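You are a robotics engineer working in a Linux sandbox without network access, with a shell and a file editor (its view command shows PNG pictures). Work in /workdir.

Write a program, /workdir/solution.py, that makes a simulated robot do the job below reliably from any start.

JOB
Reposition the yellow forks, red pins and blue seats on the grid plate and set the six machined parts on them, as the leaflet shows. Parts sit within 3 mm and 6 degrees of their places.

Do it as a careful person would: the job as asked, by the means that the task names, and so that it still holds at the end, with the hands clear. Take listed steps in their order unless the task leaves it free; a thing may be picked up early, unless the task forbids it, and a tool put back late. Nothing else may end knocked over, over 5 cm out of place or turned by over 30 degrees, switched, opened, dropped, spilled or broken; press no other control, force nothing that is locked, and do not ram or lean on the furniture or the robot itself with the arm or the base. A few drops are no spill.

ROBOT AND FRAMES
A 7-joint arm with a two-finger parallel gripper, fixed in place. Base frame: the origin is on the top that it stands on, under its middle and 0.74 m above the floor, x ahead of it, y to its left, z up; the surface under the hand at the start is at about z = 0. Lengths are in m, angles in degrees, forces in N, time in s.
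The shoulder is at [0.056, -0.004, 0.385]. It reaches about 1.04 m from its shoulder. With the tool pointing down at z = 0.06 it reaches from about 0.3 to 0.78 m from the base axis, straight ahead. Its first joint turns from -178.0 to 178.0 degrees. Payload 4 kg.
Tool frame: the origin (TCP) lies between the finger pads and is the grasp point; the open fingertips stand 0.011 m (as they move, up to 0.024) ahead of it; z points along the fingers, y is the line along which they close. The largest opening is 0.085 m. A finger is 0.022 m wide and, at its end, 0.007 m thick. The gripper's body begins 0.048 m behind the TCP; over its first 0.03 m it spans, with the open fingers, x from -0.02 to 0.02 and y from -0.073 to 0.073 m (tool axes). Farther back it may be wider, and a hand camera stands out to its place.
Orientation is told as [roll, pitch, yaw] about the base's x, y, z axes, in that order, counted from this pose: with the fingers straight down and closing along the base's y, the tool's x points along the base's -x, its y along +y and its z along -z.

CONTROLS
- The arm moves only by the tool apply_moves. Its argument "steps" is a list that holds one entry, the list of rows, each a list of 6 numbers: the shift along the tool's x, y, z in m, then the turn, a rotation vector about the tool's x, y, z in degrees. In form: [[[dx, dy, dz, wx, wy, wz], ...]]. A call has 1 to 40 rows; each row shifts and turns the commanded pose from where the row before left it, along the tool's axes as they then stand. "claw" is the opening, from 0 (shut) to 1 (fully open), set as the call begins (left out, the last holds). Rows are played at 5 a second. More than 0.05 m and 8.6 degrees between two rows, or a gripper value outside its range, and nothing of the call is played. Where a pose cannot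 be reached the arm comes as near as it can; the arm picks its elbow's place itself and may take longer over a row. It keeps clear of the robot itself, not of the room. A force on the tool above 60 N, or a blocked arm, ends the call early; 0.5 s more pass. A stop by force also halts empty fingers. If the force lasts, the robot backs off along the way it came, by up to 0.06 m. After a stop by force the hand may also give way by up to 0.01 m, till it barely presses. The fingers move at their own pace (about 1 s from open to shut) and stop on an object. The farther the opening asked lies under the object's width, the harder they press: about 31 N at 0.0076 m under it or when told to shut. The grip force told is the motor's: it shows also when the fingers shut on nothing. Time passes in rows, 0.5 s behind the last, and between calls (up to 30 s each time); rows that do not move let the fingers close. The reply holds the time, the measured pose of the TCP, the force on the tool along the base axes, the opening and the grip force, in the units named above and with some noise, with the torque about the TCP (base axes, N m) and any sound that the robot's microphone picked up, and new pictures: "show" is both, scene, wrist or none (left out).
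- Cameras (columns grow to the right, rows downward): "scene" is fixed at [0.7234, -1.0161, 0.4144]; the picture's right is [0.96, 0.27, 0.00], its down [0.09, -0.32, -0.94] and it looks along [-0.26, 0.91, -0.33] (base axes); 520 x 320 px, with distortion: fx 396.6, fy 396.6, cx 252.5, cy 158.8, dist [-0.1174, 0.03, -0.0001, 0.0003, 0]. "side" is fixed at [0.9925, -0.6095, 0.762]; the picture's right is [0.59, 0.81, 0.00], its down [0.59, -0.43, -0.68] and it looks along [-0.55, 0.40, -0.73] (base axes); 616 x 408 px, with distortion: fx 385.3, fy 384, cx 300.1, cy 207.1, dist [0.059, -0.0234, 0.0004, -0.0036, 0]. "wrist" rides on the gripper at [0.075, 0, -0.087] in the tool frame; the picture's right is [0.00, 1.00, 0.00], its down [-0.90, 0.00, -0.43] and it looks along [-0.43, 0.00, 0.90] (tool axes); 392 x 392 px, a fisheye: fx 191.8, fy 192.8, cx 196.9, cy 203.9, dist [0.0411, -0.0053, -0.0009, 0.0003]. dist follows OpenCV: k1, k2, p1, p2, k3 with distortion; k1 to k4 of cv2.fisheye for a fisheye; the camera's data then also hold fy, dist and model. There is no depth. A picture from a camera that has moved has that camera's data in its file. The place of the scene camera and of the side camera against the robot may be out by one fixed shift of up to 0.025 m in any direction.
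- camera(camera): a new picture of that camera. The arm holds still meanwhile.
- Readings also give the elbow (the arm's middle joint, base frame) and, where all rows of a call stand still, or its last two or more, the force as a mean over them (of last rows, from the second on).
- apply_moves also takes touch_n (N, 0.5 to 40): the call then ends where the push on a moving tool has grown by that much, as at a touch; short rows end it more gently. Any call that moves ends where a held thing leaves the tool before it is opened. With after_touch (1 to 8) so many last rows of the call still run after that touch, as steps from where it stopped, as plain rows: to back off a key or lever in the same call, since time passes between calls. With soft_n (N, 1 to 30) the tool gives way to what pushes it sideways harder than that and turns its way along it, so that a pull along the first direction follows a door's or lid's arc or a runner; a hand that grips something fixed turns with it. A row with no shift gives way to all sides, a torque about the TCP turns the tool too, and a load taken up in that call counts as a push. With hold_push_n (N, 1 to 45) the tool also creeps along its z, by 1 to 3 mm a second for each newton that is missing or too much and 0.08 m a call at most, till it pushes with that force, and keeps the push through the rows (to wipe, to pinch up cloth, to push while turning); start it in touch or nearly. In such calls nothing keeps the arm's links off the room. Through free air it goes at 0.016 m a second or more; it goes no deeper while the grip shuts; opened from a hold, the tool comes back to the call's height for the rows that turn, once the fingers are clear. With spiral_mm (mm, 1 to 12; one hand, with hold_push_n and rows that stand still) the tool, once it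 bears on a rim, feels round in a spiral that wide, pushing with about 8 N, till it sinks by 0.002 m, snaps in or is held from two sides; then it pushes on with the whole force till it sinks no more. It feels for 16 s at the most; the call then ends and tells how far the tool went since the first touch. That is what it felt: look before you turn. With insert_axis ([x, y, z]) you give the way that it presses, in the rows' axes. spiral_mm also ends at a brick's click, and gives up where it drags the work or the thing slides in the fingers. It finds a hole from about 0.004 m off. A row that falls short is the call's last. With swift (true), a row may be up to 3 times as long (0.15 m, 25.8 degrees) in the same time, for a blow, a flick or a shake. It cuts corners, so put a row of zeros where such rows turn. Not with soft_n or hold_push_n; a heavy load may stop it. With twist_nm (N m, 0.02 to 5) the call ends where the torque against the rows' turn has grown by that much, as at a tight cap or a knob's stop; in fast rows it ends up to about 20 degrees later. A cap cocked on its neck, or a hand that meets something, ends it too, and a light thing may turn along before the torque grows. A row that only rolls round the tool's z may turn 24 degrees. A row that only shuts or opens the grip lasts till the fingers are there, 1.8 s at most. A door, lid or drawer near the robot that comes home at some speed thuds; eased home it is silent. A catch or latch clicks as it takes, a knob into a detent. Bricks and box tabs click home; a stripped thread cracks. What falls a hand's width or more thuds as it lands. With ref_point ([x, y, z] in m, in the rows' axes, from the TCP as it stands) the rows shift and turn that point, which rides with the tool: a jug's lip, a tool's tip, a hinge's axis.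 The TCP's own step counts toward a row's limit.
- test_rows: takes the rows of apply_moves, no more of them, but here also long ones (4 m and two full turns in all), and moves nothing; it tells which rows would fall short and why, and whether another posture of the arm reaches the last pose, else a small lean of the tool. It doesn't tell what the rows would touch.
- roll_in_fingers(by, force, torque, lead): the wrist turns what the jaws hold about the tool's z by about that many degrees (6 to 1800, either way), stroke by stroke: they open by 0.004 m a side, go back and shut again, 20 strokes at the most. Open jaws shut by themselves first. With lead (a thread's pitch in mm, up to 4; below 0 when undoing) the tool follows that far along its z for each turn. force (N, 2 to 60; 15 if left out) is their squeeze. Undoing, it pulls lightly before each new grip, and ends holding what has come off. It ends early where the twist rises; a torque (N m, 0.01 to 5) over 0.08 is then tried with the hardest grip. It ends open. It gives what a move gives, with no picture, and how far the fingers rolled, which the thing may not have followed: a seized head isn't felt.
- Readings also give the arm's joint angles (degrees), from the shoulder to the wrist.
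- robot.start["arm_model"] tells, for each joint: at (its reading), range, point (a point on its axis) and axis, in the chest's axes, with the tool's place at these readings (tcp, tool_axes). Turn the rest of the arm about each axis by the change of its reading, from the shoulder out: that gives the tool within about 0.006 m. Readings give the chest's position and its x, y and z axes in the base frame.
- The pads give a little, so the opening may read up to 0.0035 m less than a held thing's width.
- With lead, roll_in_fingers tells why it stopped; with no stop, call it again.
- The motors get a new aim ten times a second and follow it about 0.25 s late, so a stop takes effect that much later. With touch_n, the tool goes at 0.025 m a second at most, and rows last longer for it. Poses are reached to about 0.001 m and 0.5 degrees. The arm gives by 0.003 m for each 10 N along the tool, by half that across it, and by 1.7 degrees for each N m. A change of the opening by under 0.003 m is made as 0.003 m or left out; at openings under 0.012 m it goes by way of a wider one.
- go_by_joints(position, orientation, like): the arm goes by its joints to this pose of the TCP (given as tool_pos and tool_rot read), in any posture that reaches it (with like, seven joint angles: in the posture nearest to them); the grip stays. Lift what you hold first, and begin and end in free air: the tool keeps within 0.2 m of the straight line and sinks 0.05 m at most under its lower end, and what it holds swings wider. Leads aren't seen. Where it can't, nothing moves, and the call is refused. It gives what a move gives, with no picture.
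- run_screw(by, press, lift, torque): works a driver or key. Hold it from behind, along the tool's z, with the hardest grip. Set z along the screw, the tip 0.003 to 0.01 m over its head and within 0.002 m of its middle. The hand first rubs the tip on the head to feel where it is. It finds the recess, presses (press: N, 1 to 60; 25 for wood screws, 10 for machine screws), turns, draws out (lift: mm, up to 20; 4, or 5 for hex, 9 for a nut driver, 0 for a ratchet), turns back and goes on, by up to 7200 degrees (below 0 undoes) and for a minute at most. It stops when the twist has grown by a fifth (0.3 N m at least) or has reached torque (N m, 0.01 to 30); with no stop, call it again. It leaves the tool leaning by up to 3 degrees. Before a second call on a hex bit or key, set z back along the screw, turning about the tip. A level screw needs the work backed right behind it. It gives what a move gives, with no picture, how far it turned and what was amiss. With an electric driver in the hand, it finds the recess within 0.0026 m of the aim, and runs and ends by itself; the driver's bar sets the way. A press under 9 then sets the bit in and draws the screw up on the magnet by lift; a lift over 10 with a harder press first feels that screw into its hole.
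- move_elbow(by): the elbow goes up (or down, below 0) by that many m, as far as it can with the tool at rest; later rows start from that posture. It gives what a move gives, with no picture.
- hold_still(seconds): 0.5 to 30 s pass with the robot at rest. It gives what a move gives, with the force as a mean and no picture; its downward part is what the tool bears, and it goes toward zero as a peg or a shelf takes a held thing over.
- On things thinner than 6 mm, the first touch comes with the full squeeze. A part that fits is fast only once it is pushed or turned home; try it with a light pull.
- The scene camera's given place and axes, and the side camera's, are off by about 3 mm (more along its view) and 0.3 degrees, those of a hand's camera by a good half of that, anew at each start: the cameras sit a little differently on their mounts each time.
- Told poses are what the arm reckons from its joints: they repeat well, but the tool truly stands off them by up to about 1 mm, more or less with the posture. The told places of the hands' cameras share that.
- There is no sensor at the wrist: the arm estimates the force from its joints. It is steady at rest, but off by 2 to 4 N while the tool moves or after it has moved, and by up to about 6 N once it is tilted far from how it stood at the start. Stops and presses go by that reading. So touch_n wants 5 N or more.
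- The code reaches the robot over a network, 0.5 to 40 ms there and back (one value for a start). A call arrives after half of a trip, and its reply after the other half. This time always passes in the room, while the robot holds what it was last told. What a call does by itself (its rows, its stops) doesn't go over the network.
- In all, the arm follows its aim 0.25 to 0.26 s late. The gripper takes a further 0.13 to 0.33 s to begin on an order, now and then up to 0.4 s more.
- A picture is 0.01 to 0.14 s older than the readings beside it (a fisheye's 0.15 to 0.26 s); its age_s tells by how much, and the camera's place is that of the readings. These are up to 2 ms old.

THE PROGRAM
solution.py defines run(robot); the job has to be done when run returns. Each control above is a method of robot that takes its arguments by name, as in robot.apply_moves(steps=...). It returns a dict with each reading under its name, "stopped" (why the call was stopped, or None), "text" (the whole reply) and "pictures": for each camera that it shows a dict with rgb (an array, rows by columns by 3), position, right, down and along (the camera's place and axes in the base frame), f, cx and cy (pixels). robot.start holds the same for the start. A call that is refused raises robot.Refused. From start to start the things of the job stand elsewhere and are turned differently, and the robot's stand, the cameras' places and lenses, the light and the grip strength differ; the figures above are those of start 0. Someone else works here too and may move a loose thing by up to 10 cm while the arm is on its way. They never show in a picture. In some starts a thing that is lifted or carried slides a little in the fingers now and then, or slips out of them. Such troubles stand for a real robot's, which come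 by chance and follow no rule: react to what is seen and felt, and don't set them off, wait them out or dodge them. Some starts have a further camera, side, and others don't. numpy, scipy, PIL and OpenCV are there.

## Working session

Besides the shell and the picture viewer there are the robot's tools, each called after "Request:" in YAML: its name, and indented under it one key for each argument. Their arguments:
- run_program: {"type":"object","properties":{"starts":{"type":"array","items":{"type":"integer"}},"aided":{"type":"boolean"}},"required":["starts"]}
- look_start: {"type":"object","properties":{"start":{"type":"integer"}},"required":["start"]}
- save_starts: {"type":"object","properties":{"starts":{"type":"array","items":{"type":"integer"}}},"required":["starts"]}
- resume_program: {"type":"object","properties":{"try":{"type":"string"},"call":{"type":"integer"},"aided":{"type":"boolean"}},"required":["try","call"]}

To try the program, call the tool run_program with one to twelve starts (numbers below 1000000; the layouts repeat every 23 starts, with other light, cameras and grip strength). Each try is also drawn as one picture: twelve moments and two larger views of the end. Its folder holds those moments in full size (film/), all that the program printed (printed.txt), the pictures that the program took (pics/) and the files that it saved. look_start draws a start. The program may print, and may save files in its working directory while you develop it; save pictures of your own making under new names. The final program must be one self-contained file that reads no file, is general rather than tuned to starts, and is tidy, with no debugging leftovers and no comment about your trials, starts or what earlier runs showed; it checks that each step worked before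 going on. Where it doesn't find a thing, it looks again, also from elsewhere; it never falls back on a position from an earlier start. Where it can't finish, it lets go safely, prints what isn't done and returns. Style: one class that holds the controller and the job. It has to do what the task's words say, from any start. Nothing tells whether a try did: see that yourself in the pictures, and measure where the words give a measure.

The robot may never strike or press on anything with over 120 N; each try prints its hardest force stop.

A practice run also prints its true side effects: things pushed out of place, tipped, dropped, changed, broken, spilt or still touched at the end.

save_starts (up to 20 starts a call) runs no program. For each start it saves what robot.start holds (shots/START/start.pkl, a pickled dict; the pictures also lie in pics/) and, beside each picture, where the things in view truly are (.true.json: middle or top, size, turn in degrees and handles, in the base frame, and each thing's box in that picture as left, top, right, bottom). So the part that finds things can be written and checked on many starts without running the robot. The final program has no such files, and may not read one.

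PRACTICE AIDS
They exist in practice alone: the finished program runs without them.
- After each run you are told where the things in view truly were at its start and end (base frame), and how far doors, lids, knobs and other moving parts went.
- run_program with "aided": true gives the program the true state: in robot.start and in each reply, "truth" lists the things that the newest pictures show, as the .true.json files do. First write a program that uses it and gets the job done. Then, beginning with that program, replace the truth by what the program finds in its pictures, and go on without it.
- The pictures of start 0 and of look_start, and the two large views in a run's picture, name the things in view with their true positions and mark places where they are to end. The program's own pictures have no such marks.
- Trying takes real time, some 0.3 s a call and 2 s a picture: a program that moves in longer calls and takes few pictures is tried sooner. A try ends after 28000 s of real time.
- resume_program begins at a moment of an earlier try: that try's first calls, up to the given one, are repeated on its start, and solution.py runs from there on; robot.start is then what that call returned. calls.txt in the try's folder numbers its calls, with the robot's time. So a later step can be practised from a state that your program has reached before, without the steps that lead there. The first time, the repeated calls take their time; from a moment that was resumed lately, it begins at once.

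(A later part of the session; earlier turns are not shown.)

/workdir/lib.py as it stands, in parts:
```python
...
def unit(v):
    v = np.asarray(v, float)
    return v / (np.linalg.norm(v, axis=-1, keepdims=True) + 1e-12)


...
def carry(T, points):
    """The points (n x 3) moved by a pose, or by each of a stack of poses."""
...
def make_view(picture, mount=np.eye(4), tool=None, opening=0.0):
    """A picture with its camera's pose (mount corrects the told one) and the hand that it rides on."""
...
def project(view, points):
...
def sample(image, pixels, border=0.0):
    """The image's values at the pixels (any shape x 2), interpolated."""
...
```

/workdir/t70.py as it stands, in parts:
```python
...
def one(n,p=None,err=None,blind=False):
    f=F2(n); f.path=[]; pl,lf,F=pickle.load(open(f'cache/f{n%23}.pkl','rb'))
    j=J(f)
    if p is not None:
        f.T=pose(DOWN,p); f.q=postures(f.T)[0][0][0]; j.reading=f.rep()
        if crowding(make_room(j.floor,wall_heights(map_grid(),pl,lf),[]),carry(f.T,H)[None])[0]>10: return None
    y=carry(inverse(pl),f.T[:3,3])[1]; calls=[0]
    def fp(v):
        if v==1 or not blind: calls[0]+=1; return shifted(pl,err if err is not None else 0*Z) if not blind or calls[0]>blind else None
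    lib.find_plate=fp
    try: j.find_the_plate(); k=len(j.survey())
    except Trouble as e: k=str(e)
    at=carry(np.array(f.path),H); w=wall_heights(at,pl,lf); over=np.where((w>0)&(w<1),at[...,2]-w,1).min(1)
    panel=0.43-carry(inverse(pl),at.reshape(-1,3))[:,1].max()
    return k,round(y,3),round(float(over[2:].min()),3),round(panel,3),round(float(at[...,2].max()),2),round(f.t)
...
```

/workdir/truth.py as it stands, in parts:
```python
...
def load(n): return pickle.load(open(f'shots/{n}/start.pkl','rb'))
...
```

Request:
run_program:
  starts: [2028,2336,2344,1047,1048,1049,1050,1051,1052,1053,1054,1055]

```text
start 2028: the program ran to its end; ended at 750 s after 373 calls; force stops 0; side effects: none; picture: runs/040_start2028/film.png
truly, at the start (base frame, m): yellow fork middle [0.3, 0.301, 0.045], turned 180.0 degrees; yellow fork middle [0.419, 0.052, 0.011], turned 0.0 degrees; red locating pin middle [0.217, 0.257, 0.024], turned 144.0 degrees; red locating pin middle [0.175, 0.166, 0.012], turned -93.0 degrees; red locating pin middle [0.58, 0.438, 0.024], turned 48.0 degrees; red locating pin middle [0.395, 0.357, 0.024], turned 5.0 degrees; blue seat middle [0.653, 0.051, 0.019], turned -1.0 degrees; blue seat middle [0.79, 0.275, 0.018], turned -6.0 degrees; blue seat middle [0.512, 0.412, 0.018], turned 19.0 degrees; brass shaft middle [0.874, 0.171, 0.012], turned 132.0 degrees; pillow block middle [0.783, -0.024, 0.022], turned -154.0 degrees; black tie bar middle [0.813, 0.338, 0.008], turned 178.0 degrees; brass bush middle [0.09, 0.27, 0.02], turned -145.0 degrees; steel bush middle [0.401, 0.433, 0.02], turned 16.0 degrees; nylon bush middle [0.34, 0.392, 0.02], turned -167.0 degrees; leaflet middle [0.431, -0.085,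 0.133], turned 177.0 degrees
truly, at the end (base frame, m): yellow fork middle [0.514, 0.155, 0.045], turned -90.0 degrees; yellow fork middle [0.626, 0.155, 0.045], turned 90.0 degrees; red locating pin middle [0.63, 0.305, 0.031], turned -51.0 degrees; red locating pin middle [0.57, 0.305, 0.031], turned 71.0 degrees; red locating pin middle [0.45, 0.245, 0.031], turned 153.0 degrees; red locating pin middle [0.51, 0.305, 0.031], turned 66.0 degrees; blue seat middle [0.33, 0.185, 0.025], turned -146.0 degrees; blue seat middle [0.27, 0.125, 0.025], turned -96.0 degrees; blue seat middle [0.39, 0.125, 0.025], turned 108.0 degrees; brass shaft middle [0.57, 0.154, 0.066], turned 180.0 degrees; pillow block middle [0.601, 0.305, 0.058], turned -180.0 degrees; black tie bar middle [0.481, 0.276, 0.044], turned 45.0 degrees; brass bush middle [0.391, 0.126, 0.052], turned -145.0 degrees; steel bush middle [0.331, 0.184, 0.052], turned 16.0 degrees; nylon bush middle [0.27, 0.125, 0.052], turned 135.0 degrees; leaflet middle [0.431, -0.085, 0.133], turned 177.0 degrees
All is in place.

start 2336: the program ran to its end; ended at 632 s after 311 calls; force stops 0; side effects: none; picture: runs/040_start2336/film.png
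truly, at the start (base frame, m): yellow fork middle [0.458, 0.32, 0.041], turned 138.0 degrees; yellow fork middle [0.315, 0.317, 0.041], turned 148.0 degrees; red locating pin middle [0.693, 0.221, 0.024], turned 169.0 degrees; red locating pin middle [0.651, 0.012, 0.024], turned 11.0 degrees; red locating pin middle [0.145, 0.4, 0.024], turned 164.0 degrees; red locating pin middle [0.688, 0.273, 0.024], turned -161.0 degrees; blue seat middle [0.705, 0.099, 0.018], turned -20.0 degrees; blue seat middle [0.57, 0.195, 0.025], turned 180.0 degrees; blue seat middle [0.278, -0.001, 0.019], turned -180.0 degrees; brass shaft middle [0.78, 0.108, 0.012], turned 112.0 degrees; pillow block middle [0.766, 0.251, 0.022], turned -108.0 degrees; black tie bar middle [0.672, 0.403, 0.008], turned -111.0 degrees; brass bush middle [0.097, 0.319, 0.02], turned 86.0 degrees; steel bush middle [0.332, 0.397, 0.02], turned 86.0 degrees; nylon bush middle [0.393, -0.004, 0.02], turned -55.0 degrees; leaflet middle [0.423, -0.151, 0.133], turned 180.0 degrees
truly, at the end (base frame, m): yellow fork middle [0.626, 0.104, 0.045], turned 90.0 degrees; yellow fork middle [0.514, 0.105, 0.045], turned -90.0 degrees; red locating pin middle [0.63, 0.255, 0.031], turned 157.0 degrees; red locating pin middle [0.57, 0.255, 0.031], turned -113.0 degrees; red locating pin middle [0.51, 0.255, 0.031], turned -76.0 degrees; red locating pin middle [0.45, 0.195, 0.031], turned -146.0 degrees; blue seat middle [0.271, 0.075, 0.025], turned 146.0 degrees; blue seat middle [0.39, 0.075, 0.025], turned -133.0 degrees; blue seat middle [0.33, 0.135, 0.025], turned -10.0 degrees; brass shaft middle [0.571, 0.105, 0.066], turned 0.0 degrees; pillow block middle [0.601, 0.256, 0.058], turned 0.0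 degrees; black tie bar middle [0.481, 0.226, 0.044], turned 45.0 degrees; brass bush middle [0.391, 0.075, 0.052], turned 39.0 degrees; steel bush middle [0.33, 0.135, 0.052], turned 88.0 degrees; nylon bush middle [0.271, 0.075, 0.052], turned -116.0 degrees; leaflet middle [0.423, -0.151, 0.133], turned 180.0 degrees
All is in place.

start 2344: the program ran to its end; ended at 696 s after 336 calls; force stops 0; side effects: none; picture: runs/040_start2344/film.png
truly, at the start (base frame, m): yellow fork middle [0.399, 0.363, 0.011], turned 174.0 degrees; yellow fork middle [0.35, 0.191, 0.045], turned 180.0 degrees; red locating pin middle [0.732, 0.072, 0.024], turned -100.0 degrees; red locating pin middle [0.261, 0.25, 0.024], turned -155.0 degrees; red locating pin middle [0.633, 0.332, 0.024], turned -128.0 degrees; red locating pin middle [0.695, -0.019, 0.012], turned 10.0 degrees; blue seat middle [0.76, 0.168, 0.019], turned -84.0 degrees; blue seat middle [0.953, 0.261, 0.018], turned 89.0 degrees; blue seat middle [0.55, 0.327, 0.019], turned 0.0 degrees; brass shaft middle [0.903, 0.012, 0.012], turned 54.0 degrees; pillow block middle [0.859, 0.313, 0.022], turned 111.0 degrees; black tie bar middle [0.772, -0.033, 0.008], turned 11.0 degrees; brass bush middle [0.266, 0.126, 0.02], turned -106.0 degrees; steel bush middle [0.547, 0.015, 0.02], turned 59.0 degrees; nylon bush middle [0.322, 0.398, 0.02], turned 69.0 degrees; leaflet middle [0.467, -0.148, 0.133], turned 175.0 degrees
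truly, at the end (base frame, m): yellow fork middle [0.676, 0.104, 0.045], turned 90.0 degrees; yellow fork middle [0.564, 0.105, 0.045], turned -90.0 degrees; red locating pin middle [0.68, 0.254, 0.031], turned -99.0 degrees; red locating pin middle [0.62, 0.255, 0.031], turned 9.0 degrees; red locating pin middle [0.56, 0.255, 0.031], turned -129.0 degrees; red locating pin middle [0.5, 0.195, 0.031], turned 65.0 degrees; blue seat middle [0.38, 0.135, 0.025], turned 101.0 degrees; blue seat middle [0.44, 0.075, 0.025], turned 32.0 degrees; blue seat middle [0.32, 0.075, 0.025], turned -123.0 degrees; brass shaft middle [0.62, 0.104, 0.066], turned 180.0 degrees; pillow block middle [0.65, 0.254, 0.058], turned 180.0 degrees; black tie bar middle [0.53, 0.226, 0.044], turned 45.0 degrees; brass bush middle [0.44, 0.076, 0.052], turned -45.0 degrees; steel bush middle [0.38, 0.135, 0.052], turned 179.0 degrees; nylon bush middle [0.321, 0.075, 0.052], turned 70.0 degrees; leaflet middle [0.467, -0.148, 0.133], turned 175.0 degrees
All is in place.

start 1047: the program ran to its end; ended at 716 s after 366 calls; force stops 0; side effects: none; picture: runs/040_start1047/film.png
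truly, at the start (base frame, m): yellow fork middle [0.19, 0.399, 0.018], turned 74.0 degrees; yellow fork middle [0.25, 0.241, 0.045], turned 180.0 degrees; red locating pin middle [0.332, 0.057, 0.024], turned 77.0 degrees; red locating pin middle [0.449, 0.046, 0.012], turned 5.0 degrees; red locating pin middle [0.472, 0.403, 0.012], turned 6.0 degrees; red locating pin middle [0.168, 0.317, 0.024], turned -26.0 degrees; blue seat middle [0.383, 0.367, 0.018], turned 126.0 degrees; blue seat middle [0.778, 0.379, 0.018], turned 88.0 degrees; blue seat middle [0.266, 0.047, 0.019], turned 3.0 degrees; brass shaft middle [0.66, 0.411, 0.012], turned 38.0 degrees; pillow block middle [0.522, 0.472, 0.022], turned -111.0 degrees; black tie bar middle [0.692, 0.163, 0.008], turned 141.0 degrees; brass bush middle [0.258, 0.509, 0.02], turned 74.0 degrees; steel bush middle [0.314, 0.373, 0.02], turned 140.0 degrees; nylon bush middle [0.124, 0.423, 0.02], turned -112.0 degrees
truly, at the end (base frame, m): yellow fork middle [0.464, 0.155, 0.045], turned -90.0 degrees; yellow fork middle [0.576, 0.155, 0.045], turned 90.0 degrees; red locating pin middle [0.58, 0.305, 0.031], turned -161.0 degrees; red locating pin middle [0.52, 0.305, 0.031], turned 33.0 degrees; red locating pin middle [0.4, 0.245, 0.031], turned -64.0 degrees; red locating pin middle [0.46, 0.305, 0.031], turned 111.0 degrees; blue seat middle [0.22, 0.125, 0.025], turned 64.0 degrees; blue seat middle [0.34, 0.125, 0.025], turned 13.0 degrees; blue seat middle [0.28, 0.185, 0.025], turned -110.0 degrees; brass shaft middle [0.521, 0.155, 0.066], turned 0.0 degrees; pillow block middle [0.551, 0.305, 0.058], turned 180.0 degrees; black tie bar middle [0.43, 0.276, 0.044], turned 45.0 degrees;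 brass bush middle [0.34, 0.125, 0.052], turned -135.0 degrees; steel bush middle [0.281, 0.184, 0.052], turned -86.0 degrees; nylon bush middle [0.221, 0.125, 0.052], turned -66.0 degrees; leaflet middle [0.366, -0.076, 0.133], turned 178.0 degrees
All is in place.

start 1048: the program ran to its end; ended at 679 s after 355 calls; force stops 0; side effects: none; picture: runs/040_start1048/film.png
truly, at the start (base frame, m): yellow fork middle [0.458, 0.32, 0.041], turned 138.0 degrees; yellow fork middle [0.315, 0.317, 0.041], turned 148.0 degrees; red locating pin middle [0.693, 0.221, 0.024], turned 169.0 degrees; red locating pin middle [0.651, 0.012, 0.024], turned 11.0 degrees; red locating pin middle [0.145, 0.4, 0.024], turned 164.0 degrees; red locating pin middle [0.688, 0.273, 0.024], turned -161.0 degrees; blue seat middle [0.705, 0.099, 0.018], turned -20.0 degrees; blue seat middle [0.57, 0.195, 0.025], turned 180.0 degrees; blue seat middle [0.278, -0.001, 0.019], turned -180.0 degrees; brass shaft middle [0.78, 0.108, 0.012], turned 112.0 degrees; pillow block middle [0.766, 0.251, 0.022], turned -108.0 degrees; black tie bar middle [0.672, 0.403, 0.008], turned -111.0 degrees; brass bush middle [0.097, 0.319, 0.02], turned 86.0 degrees; steel bush middle [0.332, 0.397, 0.02], turned 86.0 degrees; nylon bush middle [0.393, -0.004, 0.02], turned -55.0 degrees; leaflet middle [0.423, -0.151, 0.133], turned 180.0 degrees
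truly, at the end (base frame, m): yellow fork middle [0.514, 0.105, 0.045], turned -90.0 degrees; yellow fork middle [0.626, 0.105, 0.045], turned 90.0 degrees; red locating pin middle [0.51, 0.255, 0.031], turned 3.0 degrees; red locating pin middle [0.45, 0.195, 0.031], turned -41.0 degrees; red locating pin middle [0.571, 0.255, 0.031], turned -123.0 degrees; red locating pin middle [0.631, 0.255, 0.031], turned 33.0 degrees; blue seat middle [0.27, 0.075, 0.025], turned 162.0 degrees; blue seat middle [0.39, 0.075, 0.025], turned -92.0 degrees; blue seat middle [0.33, 0.135, 0.025], turned -6.0 degrees; brass shaft middle [0.571, 0.105, 0.066], turned 0.0 degrees; pillow block middle [0.601, 0.255, 0.058], turned 0.0 degrees; black tie bar middle [0.481, 0.225, 0.044], turned 45.0 degrees; brass bush middle [0.39, 0.076, 0.052], turned 43.0 degrees; steel bush middle [0.33, 0.135, 0.052], turned 85.0 degrees; nylon bush middle [0.271, 0.075, 0.052], turned -116.0 degrees; leaflet middle [0.423, -0.151, 0.133], turned 180.0 degrees
All is in place.

start 1049: the program ran to its end; ended at 579 s after 315 calls; force stops 0; side effects: none; picture: runs/040_start1049/film.png
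truly, at the start (base frame, m): yellow fork middle [0.3, 0.301, 0.045], turned 180.0 degrees; yellow fork middle [0.3, 0.241, 0.045], turned 180.0 degrees; red locating pin middle [0.644, 0.045, 0.024], turned 18.0 degrees; red locating pin middle [0.45, 0.185, 0.031], turned 180.0 degrees; red locating pin middle [0.465, 0.39, 0.024], turned -93.0 degrees; red locating pin middle [0.091, 0.347, 0.024], turned 95.0 degrees; blue seat middle [0.584, 0.374, 0.019], turned 4.0 degrees; blue seat middle [0.728, 0.122, 0.018], turned -93.0 degrees; blue seat middle [0.406, 0.396, 0.018], turned -11.0 degrees; brass shaft middle [0.712, 0.286, 0.012], turned 100.0 degrees; pillow block middle [0.905, 0.307, 0.022], turned 157.0 degrees; black tie bar middle [0.886, 0.101, 0.008], turned -161.0 degrees; brass bush middle [0.208, 0.286, 0.02], turned 47.0 degrees; steel bush middle [0.143, 0.208, 0.02], turned 141.0 degrees; nylon bush middle [0.321, 0.428, 0.02], turned -99.0 degrees
truly, at the end (base frame, m): yellow fork middle [0.514, 0.155, 0.045], turned -90.0 degrees; yellow fork middle [0.626, 0.155, 0.045], turned 90.0 degrees; red locating pin middle [0.45, 0.245, 0.031], turned 17.0 degrees; red locating pin middle [0.571, 0.305, 0.031], turned 29.0 degrees; red locating pin middle [0.51, 0.305, 0.031], turned -120.0 degrees; red locating pin middle [0.631, 0.305, 0.031], turned -171.0 degrees; blue seat middle [0.39, 0.125, 0.025], turned 160.0 degrees; blue seat middle [0.27, 0.125, 0.025], turned -137.0 degrees; blue seat middle [0.33, 0.185, 0.025], turned -103.0 degrees; brass shaft middle [0.57, 0.155, 0.066], turned -180.0 degrees; pillow block middle [0.601, 0.306, 0.058], turned -180.0 degrees; black tie bar middle [0.48, 0.276, 0.044], turned -135.0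 degrees; brass bush middle [0.39, 0.124, 0.052], turned 90.0 degrees; steel bush middle [0.33, 0.185, 0.052], turned 95.0 degrees; nylon bush middle [0.27, 0.124, 0.052], turned -83.0 degrees; leaflet middle [0.358, -0.098, 0.133], turned 176.0 degrees
All is in place.

start 1050: the program ran to its end; ended at 638 s after 339 calls; force stops 0; side effects: none; picture: runs/040_start1050/film.png
truly, at the start (base frame, m): yellow fork middle [0.2, 0.251, 0.045], turned 180.0 degrees; yellow fork middle [0.291, 0.411, 0.018], turned 34.0 degrees; red locating pin middle [0.177, 0.309, 0.024], turned 56.0 degrees; red locating pin middle [0.593, 0.267, 0.024], turned -45.0 degrees; red locating pin middle [0.23, 0.135, 0.031], turned -9.0 degrees; red locating pin middle [0.449, 0.306, 0.024], turned -3.0 degrees; blue seat middle [0.641, 0.168, 0.018], turned -1.0 degrees; blue seat middle [0.415, 0.004, 0.019], turned 177.0 degrees; blue seat middle [0.492, 0.017, 0.018], turned -109.0 degrees; brass shaft middle [0.737, 0.259, 0.012], turned -14.0 degrees; pillow block middle [0.649, -0.038, 0.022], turned -70.0 degrees; black tie bar middle [0.655, 0.103, 0.008], turned -169.0 degrees; brass bush middle [0.11, 0.398, 0.02], turned 145.0 degrees; steel bush middle [-0.063, 0.338, 0.02], turned -90.0 degrees; nylon bush middle [-0.005, 0.267, 0.02], turned 90.0 degrees; leaflet middle [0.345, -0.127, 0.133], turned -179.0 degrees
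truly, at the end (base frame, m): yellow fork middle [0.414, 0.105, 0.045], turned -90.0 degrees; yellow fork middle [0.526, 0.105, 0.045], turned 90.0 degrees; red locating pin middle [0.47, 0.255, 0.031], turned 101.0 degrees; red locating pin middle [0.35, 0.195, 0.031], turned 73.0 degrees; red locating pin middle [0.53, 0.255, 0.031], turned 67.0 degrees; red locating pin middle [0.41, 0.255, 0.031], turned -64.0 degrees; blue seat middle [0.17, 0.075, 0.025], turned 71.0 degrees; blue seat middle [0.29, 0.075, 0.025], turned 163.0 degrees; blue seat middle [0.23, 0.135, 0.025], turned -165.0 degrees; brass shaft middle [0.47, 0.105, 0.066], turned -180.0 degrees; pillow block middle [0.5, 0.256, 0.058], turned 0.0 degrees; black tie bar middle [0.381, 0.225, 0.044], turned -135.0 degrees; brass bush middle [0.29, 0.075, 0.052], turned 161.0 degrees; steel bush middle [0.23, 0.134, 0.052], turned -60.0 degrees; nylon bush middle [0.17, 0.074, 0.052], turned 4.0 degrees; leaflet middle [0.345, -0.127, 0.133], turned -179.0 degrees
All is in place.

start 1051: the program ran to its end; ended at 759 s after 400 calls; force stops 0; side effects: none; picture: runs/040_start1051/film.png
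truly, at the start (base frame, m): yellow fork middle [0.35, 0.201, 0.045], turned 180.0 degrees; yellow fork middle [0.35, 0.141, 0.045], turned 180.0 degrees; red locating pin middle [0.36, -0.023, 0.024], turned 123.0 degrees; red locating pin middle [0.5, 0.085, 0.031], turned 180.0 degrees; red locating pin middle [0.337, 0.265, 0.024], turned -61.0 degrees; red locating pin middle [0.299, -0.073, 0.012], turned -173.0 degrees; blue seat middle [0.741, 0.071, 0.018], turned 22.0 degrees; blue seat middle [0.588, 0.279, 0.019], turned 180.0 degrees; blue seat middle [0.499, 0.296, 0.018], turned 15.0 degrees; brass shaft middle [0.823, 0.051, 0.012], turned 95.0 degrees; pillow block middle [0.722, 0.357, 0.022], turned 29.0 degrees; black tie bar middle [0.779, 0.172, 0.008], turned -42.0 degrees; brass bush middle [0.421, 0.364, 0.02], turned 42.0 degrees; steel bush middle [0.231, 0.19, 0.02], turned -102.0 degrees; nylon bush middle [0.42, 0.275, 0.02], turned -66.0 degrees
truly, at the end (base frame, m): yellow fork middle [0.564, 0.055, 0.045], turned -90.0 degrees; yellow fork middle [0.676, 0.055, 0.045], turned 90.0 degrees; red locating pin middle [0.62, 0.205, 0.031], turned -162.0 degrees; red locating pin middle [0.561, 0.205, 0.031], turned 75.0 degrees; red locating pin middle [0.5, 0.145, 0.031], turned -47.0 degrees; red locating pin middle [0.68, 0.205, 0.031], turned 108.0 degrees; blue seat middle [0.38, 0.085, 0.025], turned -83.0 degrees; blue seat middle [0.44, 0.025, 0.025], turned 2.0 degrees; blue seat middle [0.32, 0.025, 0.025], turned -44.0 degrees; brass shaft middle [0.62, 0.054, 0.066], turned 180.0 degrees; pillow block middle [0.651, 0.205, 0.058], turned 180.0 degrees; black tie bar middle [0.531, 0.176, 0.044], turned -135.0 degrees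; brass bush middle [0.44, 0.025, 0.052], turned 24.0 degrees; steel bush middle [0.38, 0.085, 0.052], turned -87.0 degrees; nylon bush middle [0.321, 0.025, 0.052], turned -141.0 degrees; leaflet middle [0.547, -0.177, 0.133], turned -177.0 degrees
Trying again: the pillow block slipped.
Trying again: the pillow block slipped.
All is in place.

start 1052: the program ran to its end; ended at 720 s after 372 calls; force stops 0; side effects: none; picture: runs/040_start1052/film.png
truly, at the start (base frame, m): yellow fork middle [0.661, 0.142, 0.029], turned 0.0 degrees; yellow fork middle [0.578, 0.116, 0.018], turned -77.0 degrees; red locating pin middle [0.537, 0.472, 0.012], turned 0.0 degrees; red locating pin middle [0.446, 0.07, 0.024], turned -55.0 degrees; red locating pin middle [0.429, 0.137, 0.024], turned 126.0 degrees; red locating pin middle [0.243, 0.292, 0.012], turned 100.0 degrees; blue seat middle [0.335, 0.444, 0.019], turned 174.0 degrees; blue seat middle [0.222, 0.472, 0.018], turned -50.0 degrees; blue seat middle [0.672, 0.436, 0.018], turned -160.0 degrees; brass shaft middle [0.068, 0.281, 0.012], turned -48.0 degrees; pillow block middle [0.323, 0.007, 0.022], turned -6.0 degrees; black tie bar middle [0.196, 0.275, 0.008], turned -113.0 degrees; brass bush middle [0.786, 0.195, 0.02], turned 29.0 degrees; steel bush middle [0.831, 0.309, 0.02], turned -6.0 degrees; nylon bush middle [0.793, 0.027, 0.02], turned -114.0 degrees; leaflet middle [0.59, 0.589, 0.133], turned -5.0 degrees
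truly, at the end (base frame, m): yellow fork middle [0.436, 0.345, 0.045], turned 90.0 degrees; yellow fork middle [0.324, 0.345, 0.045], turned -90.0 degrees; red locating pin middle [0.5, 0.255, 0.031], turned -56.0 degrees; red locating pin middle [0.38, 0.195, 0.031], turned -26.0 degrees; red locating pin middle [0.44, 0.195, 0.031], turned 66.0 degrees; red locating pin middle [0.32, 0.196, 0.031], turned 168.0 degrees; blue seat middle [0.68, 0.375, 0.025], turned 139.0 degrees; blue seat middle [0.62, 0.315, 0.025], turned 127.0 degrees; blue seat middle [0.56, 0.375, 0.025], turned -43.0 degrees; brass shaft middle [0.38, 0.346, 0.066], turned -180.0 degrees; pillow block middle [0.35, 0.195, 0.058], turned 0.0 degrees; black tie bar middle [0.471, 0.226, 0.044], turned -135.0 degrees; brass bush middle [0.561, 0.375, 0.052], turned -2.0 degrees; steel bush middle [0.62, 0.316, 0.052], turned -36.0 degrees; nylon bush middle [0.681, 0.375, 0.052], turned -102.0 degrees; leaflet middle [0.59, 0.589, 0.133], turned -5.0 degrees
All is in place.

start 1053: the program ran to its end; ended at 688 s after 345 calls; force stops 0; side effects: none; picture: runs/040_start1053/film.png
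truly, at the start (base frame, m): yellow fork middle [0.577, -0.43, 0.018], turned -40.0 degrees; yellow fork middle [0.365, -0.19, 0.027], turned -28.0 degrees; red locating pin middle [0.384, 0.013, 0.024], turned 166.0 degrees; red locating pin middle [0.69, -0.055, 0.012], turned 136.0 degrees; red locating pin middle [0.567, 0.031, 0.024], turned 174.0 degrees; red locating pin middle [0.493, -0.285, 0.024], turned 170.0 degrees; blue seat middle [0.321, 0.151, 0.018], turned 76.0 degrees; blue seat middle [0.484, 0.135, 0.019], turned -146.0 degrees; blue seat middle [0.259, -0.152, 0.018], turned 134.0 degrees; brass shaft middle [0.346, 0.068, 0.012], turned 43.0 degrees; pillow block middle [0.185, -0.071, 0.022], turned -89.0 degrees; black tie bar middle [0.259, 0.011, 0.008], turned -31.0 degrees; brass bush middle [0.646, -0.543, 0.02], turned -87.0 degrees; steel bush middle [0.84, -0.341, 0.02], turned -55.0 degrees; nylon bush middle [0.398, -0.348, 0.02], turned 115.0 degrees; leaflet middle [0.718, 0.087, 0.133], turned -44.0 degrees
truly, at the end (base frame, m): yellow fork middle [0.473, 0.015, 0.045], turned -135.0 degrees; yellow fork middle [0.553, -0.064, 0.045], turned 45.0 degrees; red locating pin middle [0.364, -0.088, 0.031], turned 151.0 degrees; red locating pin middle [0.534, -0.173, 0.031], turned 50.0 degrees; red locating pin middle [0.45, -0.173, 0.031], turned 69.0 degrees; red locating pin middle [0.406, -0.13, 0.031], turned -70.0 degrees; blue seat middle [0.746, -0.216, 0.025], turned -74.0 degrees; blue seat middle [0.661, -0.216, 0.025], turned -140.0 degrees; blue seat middle [0.661, -0.131, 0.025], turned 59.0 degrees; brass shaft middle [0.513, -0.024, 0.066], turned -45.0 degrees; pillow block middle [0.386, -0.109,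 0.058], turned -45.0 degrees; black tie bar middle [0.493, -0.173, 0.044], turned 0.0 degrees; brass bush middle [0.661, -0.131, 0.052], turned -91.0 degrees; steel bush middle [0.661, -0.216, 0.052], turned -72.0 degrees; nylon bush middle [0.747, -0.215, 0.052], turned -18.0 degrees; leaflet middle [0.718, 0.087, 0.133], turned -44.0 degrees
All is in place.

start 1054: the program ran to its end; ended at 580 s after 308 calls; force stops 0; side effects: none; picture: runs/040_start1054/film.png
truly, at the start (base frame, m): yellow fork middle [0.606, 0.032, 0.018], turned -143.0 degrees; yellow fork middle [0.7, 0.209, 0.045], turned 0.0 degrees; red locating pin middle [0.294, 0.058, 0.024], turned 33.0 degrees; red locating pin middle [0.313, 0.14, 0.024], turned -72.0 degrees; red locating pin middle [0.625, -0.06, 0.012], turned 168.0 degrees; red locating pin middle [0.884, 0.214, 0.024], turned 17.0 degrees; blue seat middle [0.42, 0.083, 0.018], turned 60.0 degrees; blue seat middle [0.37, 0.401, 0.019], turned 178.0 degrees; blue seat middle [0.291, 0.255, 0.019], turned 91.0 degrees; brass shaft middle [0.093, 0.331, 0.012], turned 91.0 degrees; pillow block middle [0.406, 0.013, 0.022], turned 16.0 degrees; black tie bar middle [0.218, 0.294, 0.008], turned 120.0 degrees; brass bush middle [0.784, 0.202, 0.02], turned 135.0 degrees; steel bush middle [0.744, -0.039, 0.02], turned 135.0 degrees; nylon bush middle [0.753, 0.096, 0.02], turned -167.0 degrees
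truly, at the end (base frame, m): yellow fork middle [0.374, 0.295, 0.045], turned -90.0 degrees; yellow fork middle [0.486, 0.296, 0.045], turned 90.0 degrees; red locating pin middle [0.37, 0.145, 0.031], turned 48.0 degrees; red locating pin middle [0.43, 0.145, 0.031], turned -72.0 degrees; red locating pin middle [0.55, 0.205, 0.031], turned -22.0 degrees; red locating pin middle [0.49, 0.145, 0.031], turned -43.0 degrees; blue seat middle [0.61, 0.326, 0.025], turned 154.0 degrees; blue seat middle [0.67, 0.265, 0.025], turned 127.0 degrees; blue seat middle [0.73, 0.326, 0.025], turned -5.0 degrees; brass shaft middle [0.43, 0.296, 0.066], turned 0.0 degrees; pillow block middle [0.4, 0.146, 0.058], turned 0.0 degrees; black tie bar middle [0.52, 0.175, 0.044], turned 45.0 degrees; brass bush middle [0.61, 0.326, 0.052], turned 135.0 degrees; steel bush middle [0.671, 0.266, 0.052], turned 167.0 degrees; nylon bush middle [0.731, 0.326, 0.052], turned -165.0 degrees; leaflet middle [0.664, 0.476, 0.133], turned 2.0 degrees
All is in place.

start 1055: the program ran to its end; ended at 915 s after 459 calls; force stops 0; side effects: none; picture: runs/040_start1055/film.png
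truly, at the start (base frame, m): yellow fork middle [0.448, 0.479, 0.018], turned -37.0 degrees; yellow fork middle [0.074, 0.362, 0.018], turned 13.0 degrees; red locating pin middle [0.602, 0.057, 0.024], turned -172.0 degrees; red locating pin middle [0.604, 0.414, 0.024], turned -174.0 degrees; red locating pin middle [0.528, 0.04, 0.012], turned -4.0 degrees; red locating pin middle [0.224, 0.365, 0.024], turned -99.0 degrees; blue seat middle [0.745, 0.26, 0.018], turned 74.0 degrees; blue seat middle [0.282, 0.363, 0.018], turned -176.0 degrees; blue seat middle [0.602, 0.386, 0.019], turned -177.0 degrees; brass shaft middle [0.698, 0.117, 0.012], turned -118.0 degrees; pillow block middle [0.853, 0.173, 0.022], turned -17.0 degrees; black tie bar middle [0.779, 0.339, 0.008], turned 12.0 degrees; brass bush middle [0.507, 0.392, 0.02], turned -5.0 degrees; steel bush middle [0.164, 0.088, 0.02], turned 144.0 degrees; nylon bush middle [0.304, 0.046, 0.02], turned 148.0 degrees; leaflet middle [0.58, -0.087, 0.133], turned 177.0 degrees
truly, at the end (base frame, m): yellow fork middle [0.514, 0.155, 0.045], turned -90.0 degrees; yellow fork middle [0.626, 0.155, 0.045], turned 91.0 degrees; red locating pin middle [0.57, 0.305, 0.031], turned 84.0 degrees; red locating pin middle [0.63, 0.305, 0.031], turned -86.0 degrees; red locating pin middle [0.45, 0.245, 0.031], turned 41.0 degrees; red locating pin middle [0.51, 0.305, 0.031], turned 93.0 degrees; blue seat middle [0.27, 0.125, 0.025], turned 2.0 degrees; blue seat middle [0.329, 0.186, 0.025], turned 168.0 degrees; blue seat middle [0.39, 0.125, 0.025], turned 43.0 degrees; brass shaft middle [0.57, 0.154, 0.066], turned 0.0 degrees; pillow block middle [0.6, 0.305, 0.058], turned 0.0 degrees; black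 tie bar middle [0.481, 0.276, 0.044], turned -135.0 degrees; brass bush middle [0.391, 0.125, 0.052], turned 46.0 degrees; steel bush middle [0.329, 0.186, 0.052], turned -96.0 degrees; nylon bush middle [0.271, 0.126, 0.052], turned -135.0 degrees; leaflet middle [0.58, -0.087, 0.133], turned 177.0 degrees
Trying again: the pin slipped.
Trying again: the tie bar slipped.
All is in place.
```

```bash
cd /workdir && export OMP_NUM_THREADS=1 OPENBLAS_NUM_THREADS=1; rm -f v/a.png; cat > t72.py <<'E'
# rectified leaflets from the pictures of unaided runs
from lib import *
import glob,json,pickle,sys
tiles=[]
for d in sys.argv[1:]:
    n=int(d.split('start')[1]); pl,lf,F=pickle.load(open(f'cache/f{n%23}.pkl','rb'))
    u,v=np.meshgrid(np.linspace(-0.21,0.21,520),np.linspace(0.3,0,370))
    P=carry(lf,np.stack([u,v*np.cos(np.radians(63)),v*np.sin(np.radians(63))],-1))
    best=np.zeros(u.shape); out=np.zeros(u.shape+(3,)); nrm=lf[:3,:3]@[0,-np.sin(np.radians(63)),np.cos(np.radians(63))]
    for f in sorted(glob.glob(d+'/pics/*_wrist.json'))[1:]:
        js=json.load(open(f)); js['rgb']=cv2.imread(f[:-4]+'png')
        w=make_view(js); px=project(w,P); way=w.T[:3,3]-P
        ok=(np.linalg.norm(px-196,axis=-1)<185)&(px[...,1]<215)&(px[...,1]>2)&((P-w.T[:3,3])@w.T[:3,2]>0)&(w.T[2,3]>0.2)
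        s=ok*np.maximum(unit(way)@nrm,0)/np.linalg.norm(way,axis=-1)
        m=s>best*1.15; best[m]=s[m]; out[m]=sample(js['rgb'].astype(np.float32),px)[m]
    out=out.astype(np.uint8).copy(); cv2.putText(out,str(n),(420,20),0,0.6,(0,0,255),2); tiles.append(out)
cv2.imwrite('v/a.png',np.vstack([np.hstack(tiles[k:k+3]) for k in range(0,len(tiles),3)]))
E
python3 t72.py runs/040_start2336 runs/040_start1047 runs/040_start1052 runs/040_start1053 runs/040_start2344 runs/035_start1043
```

```text
(no output)
```

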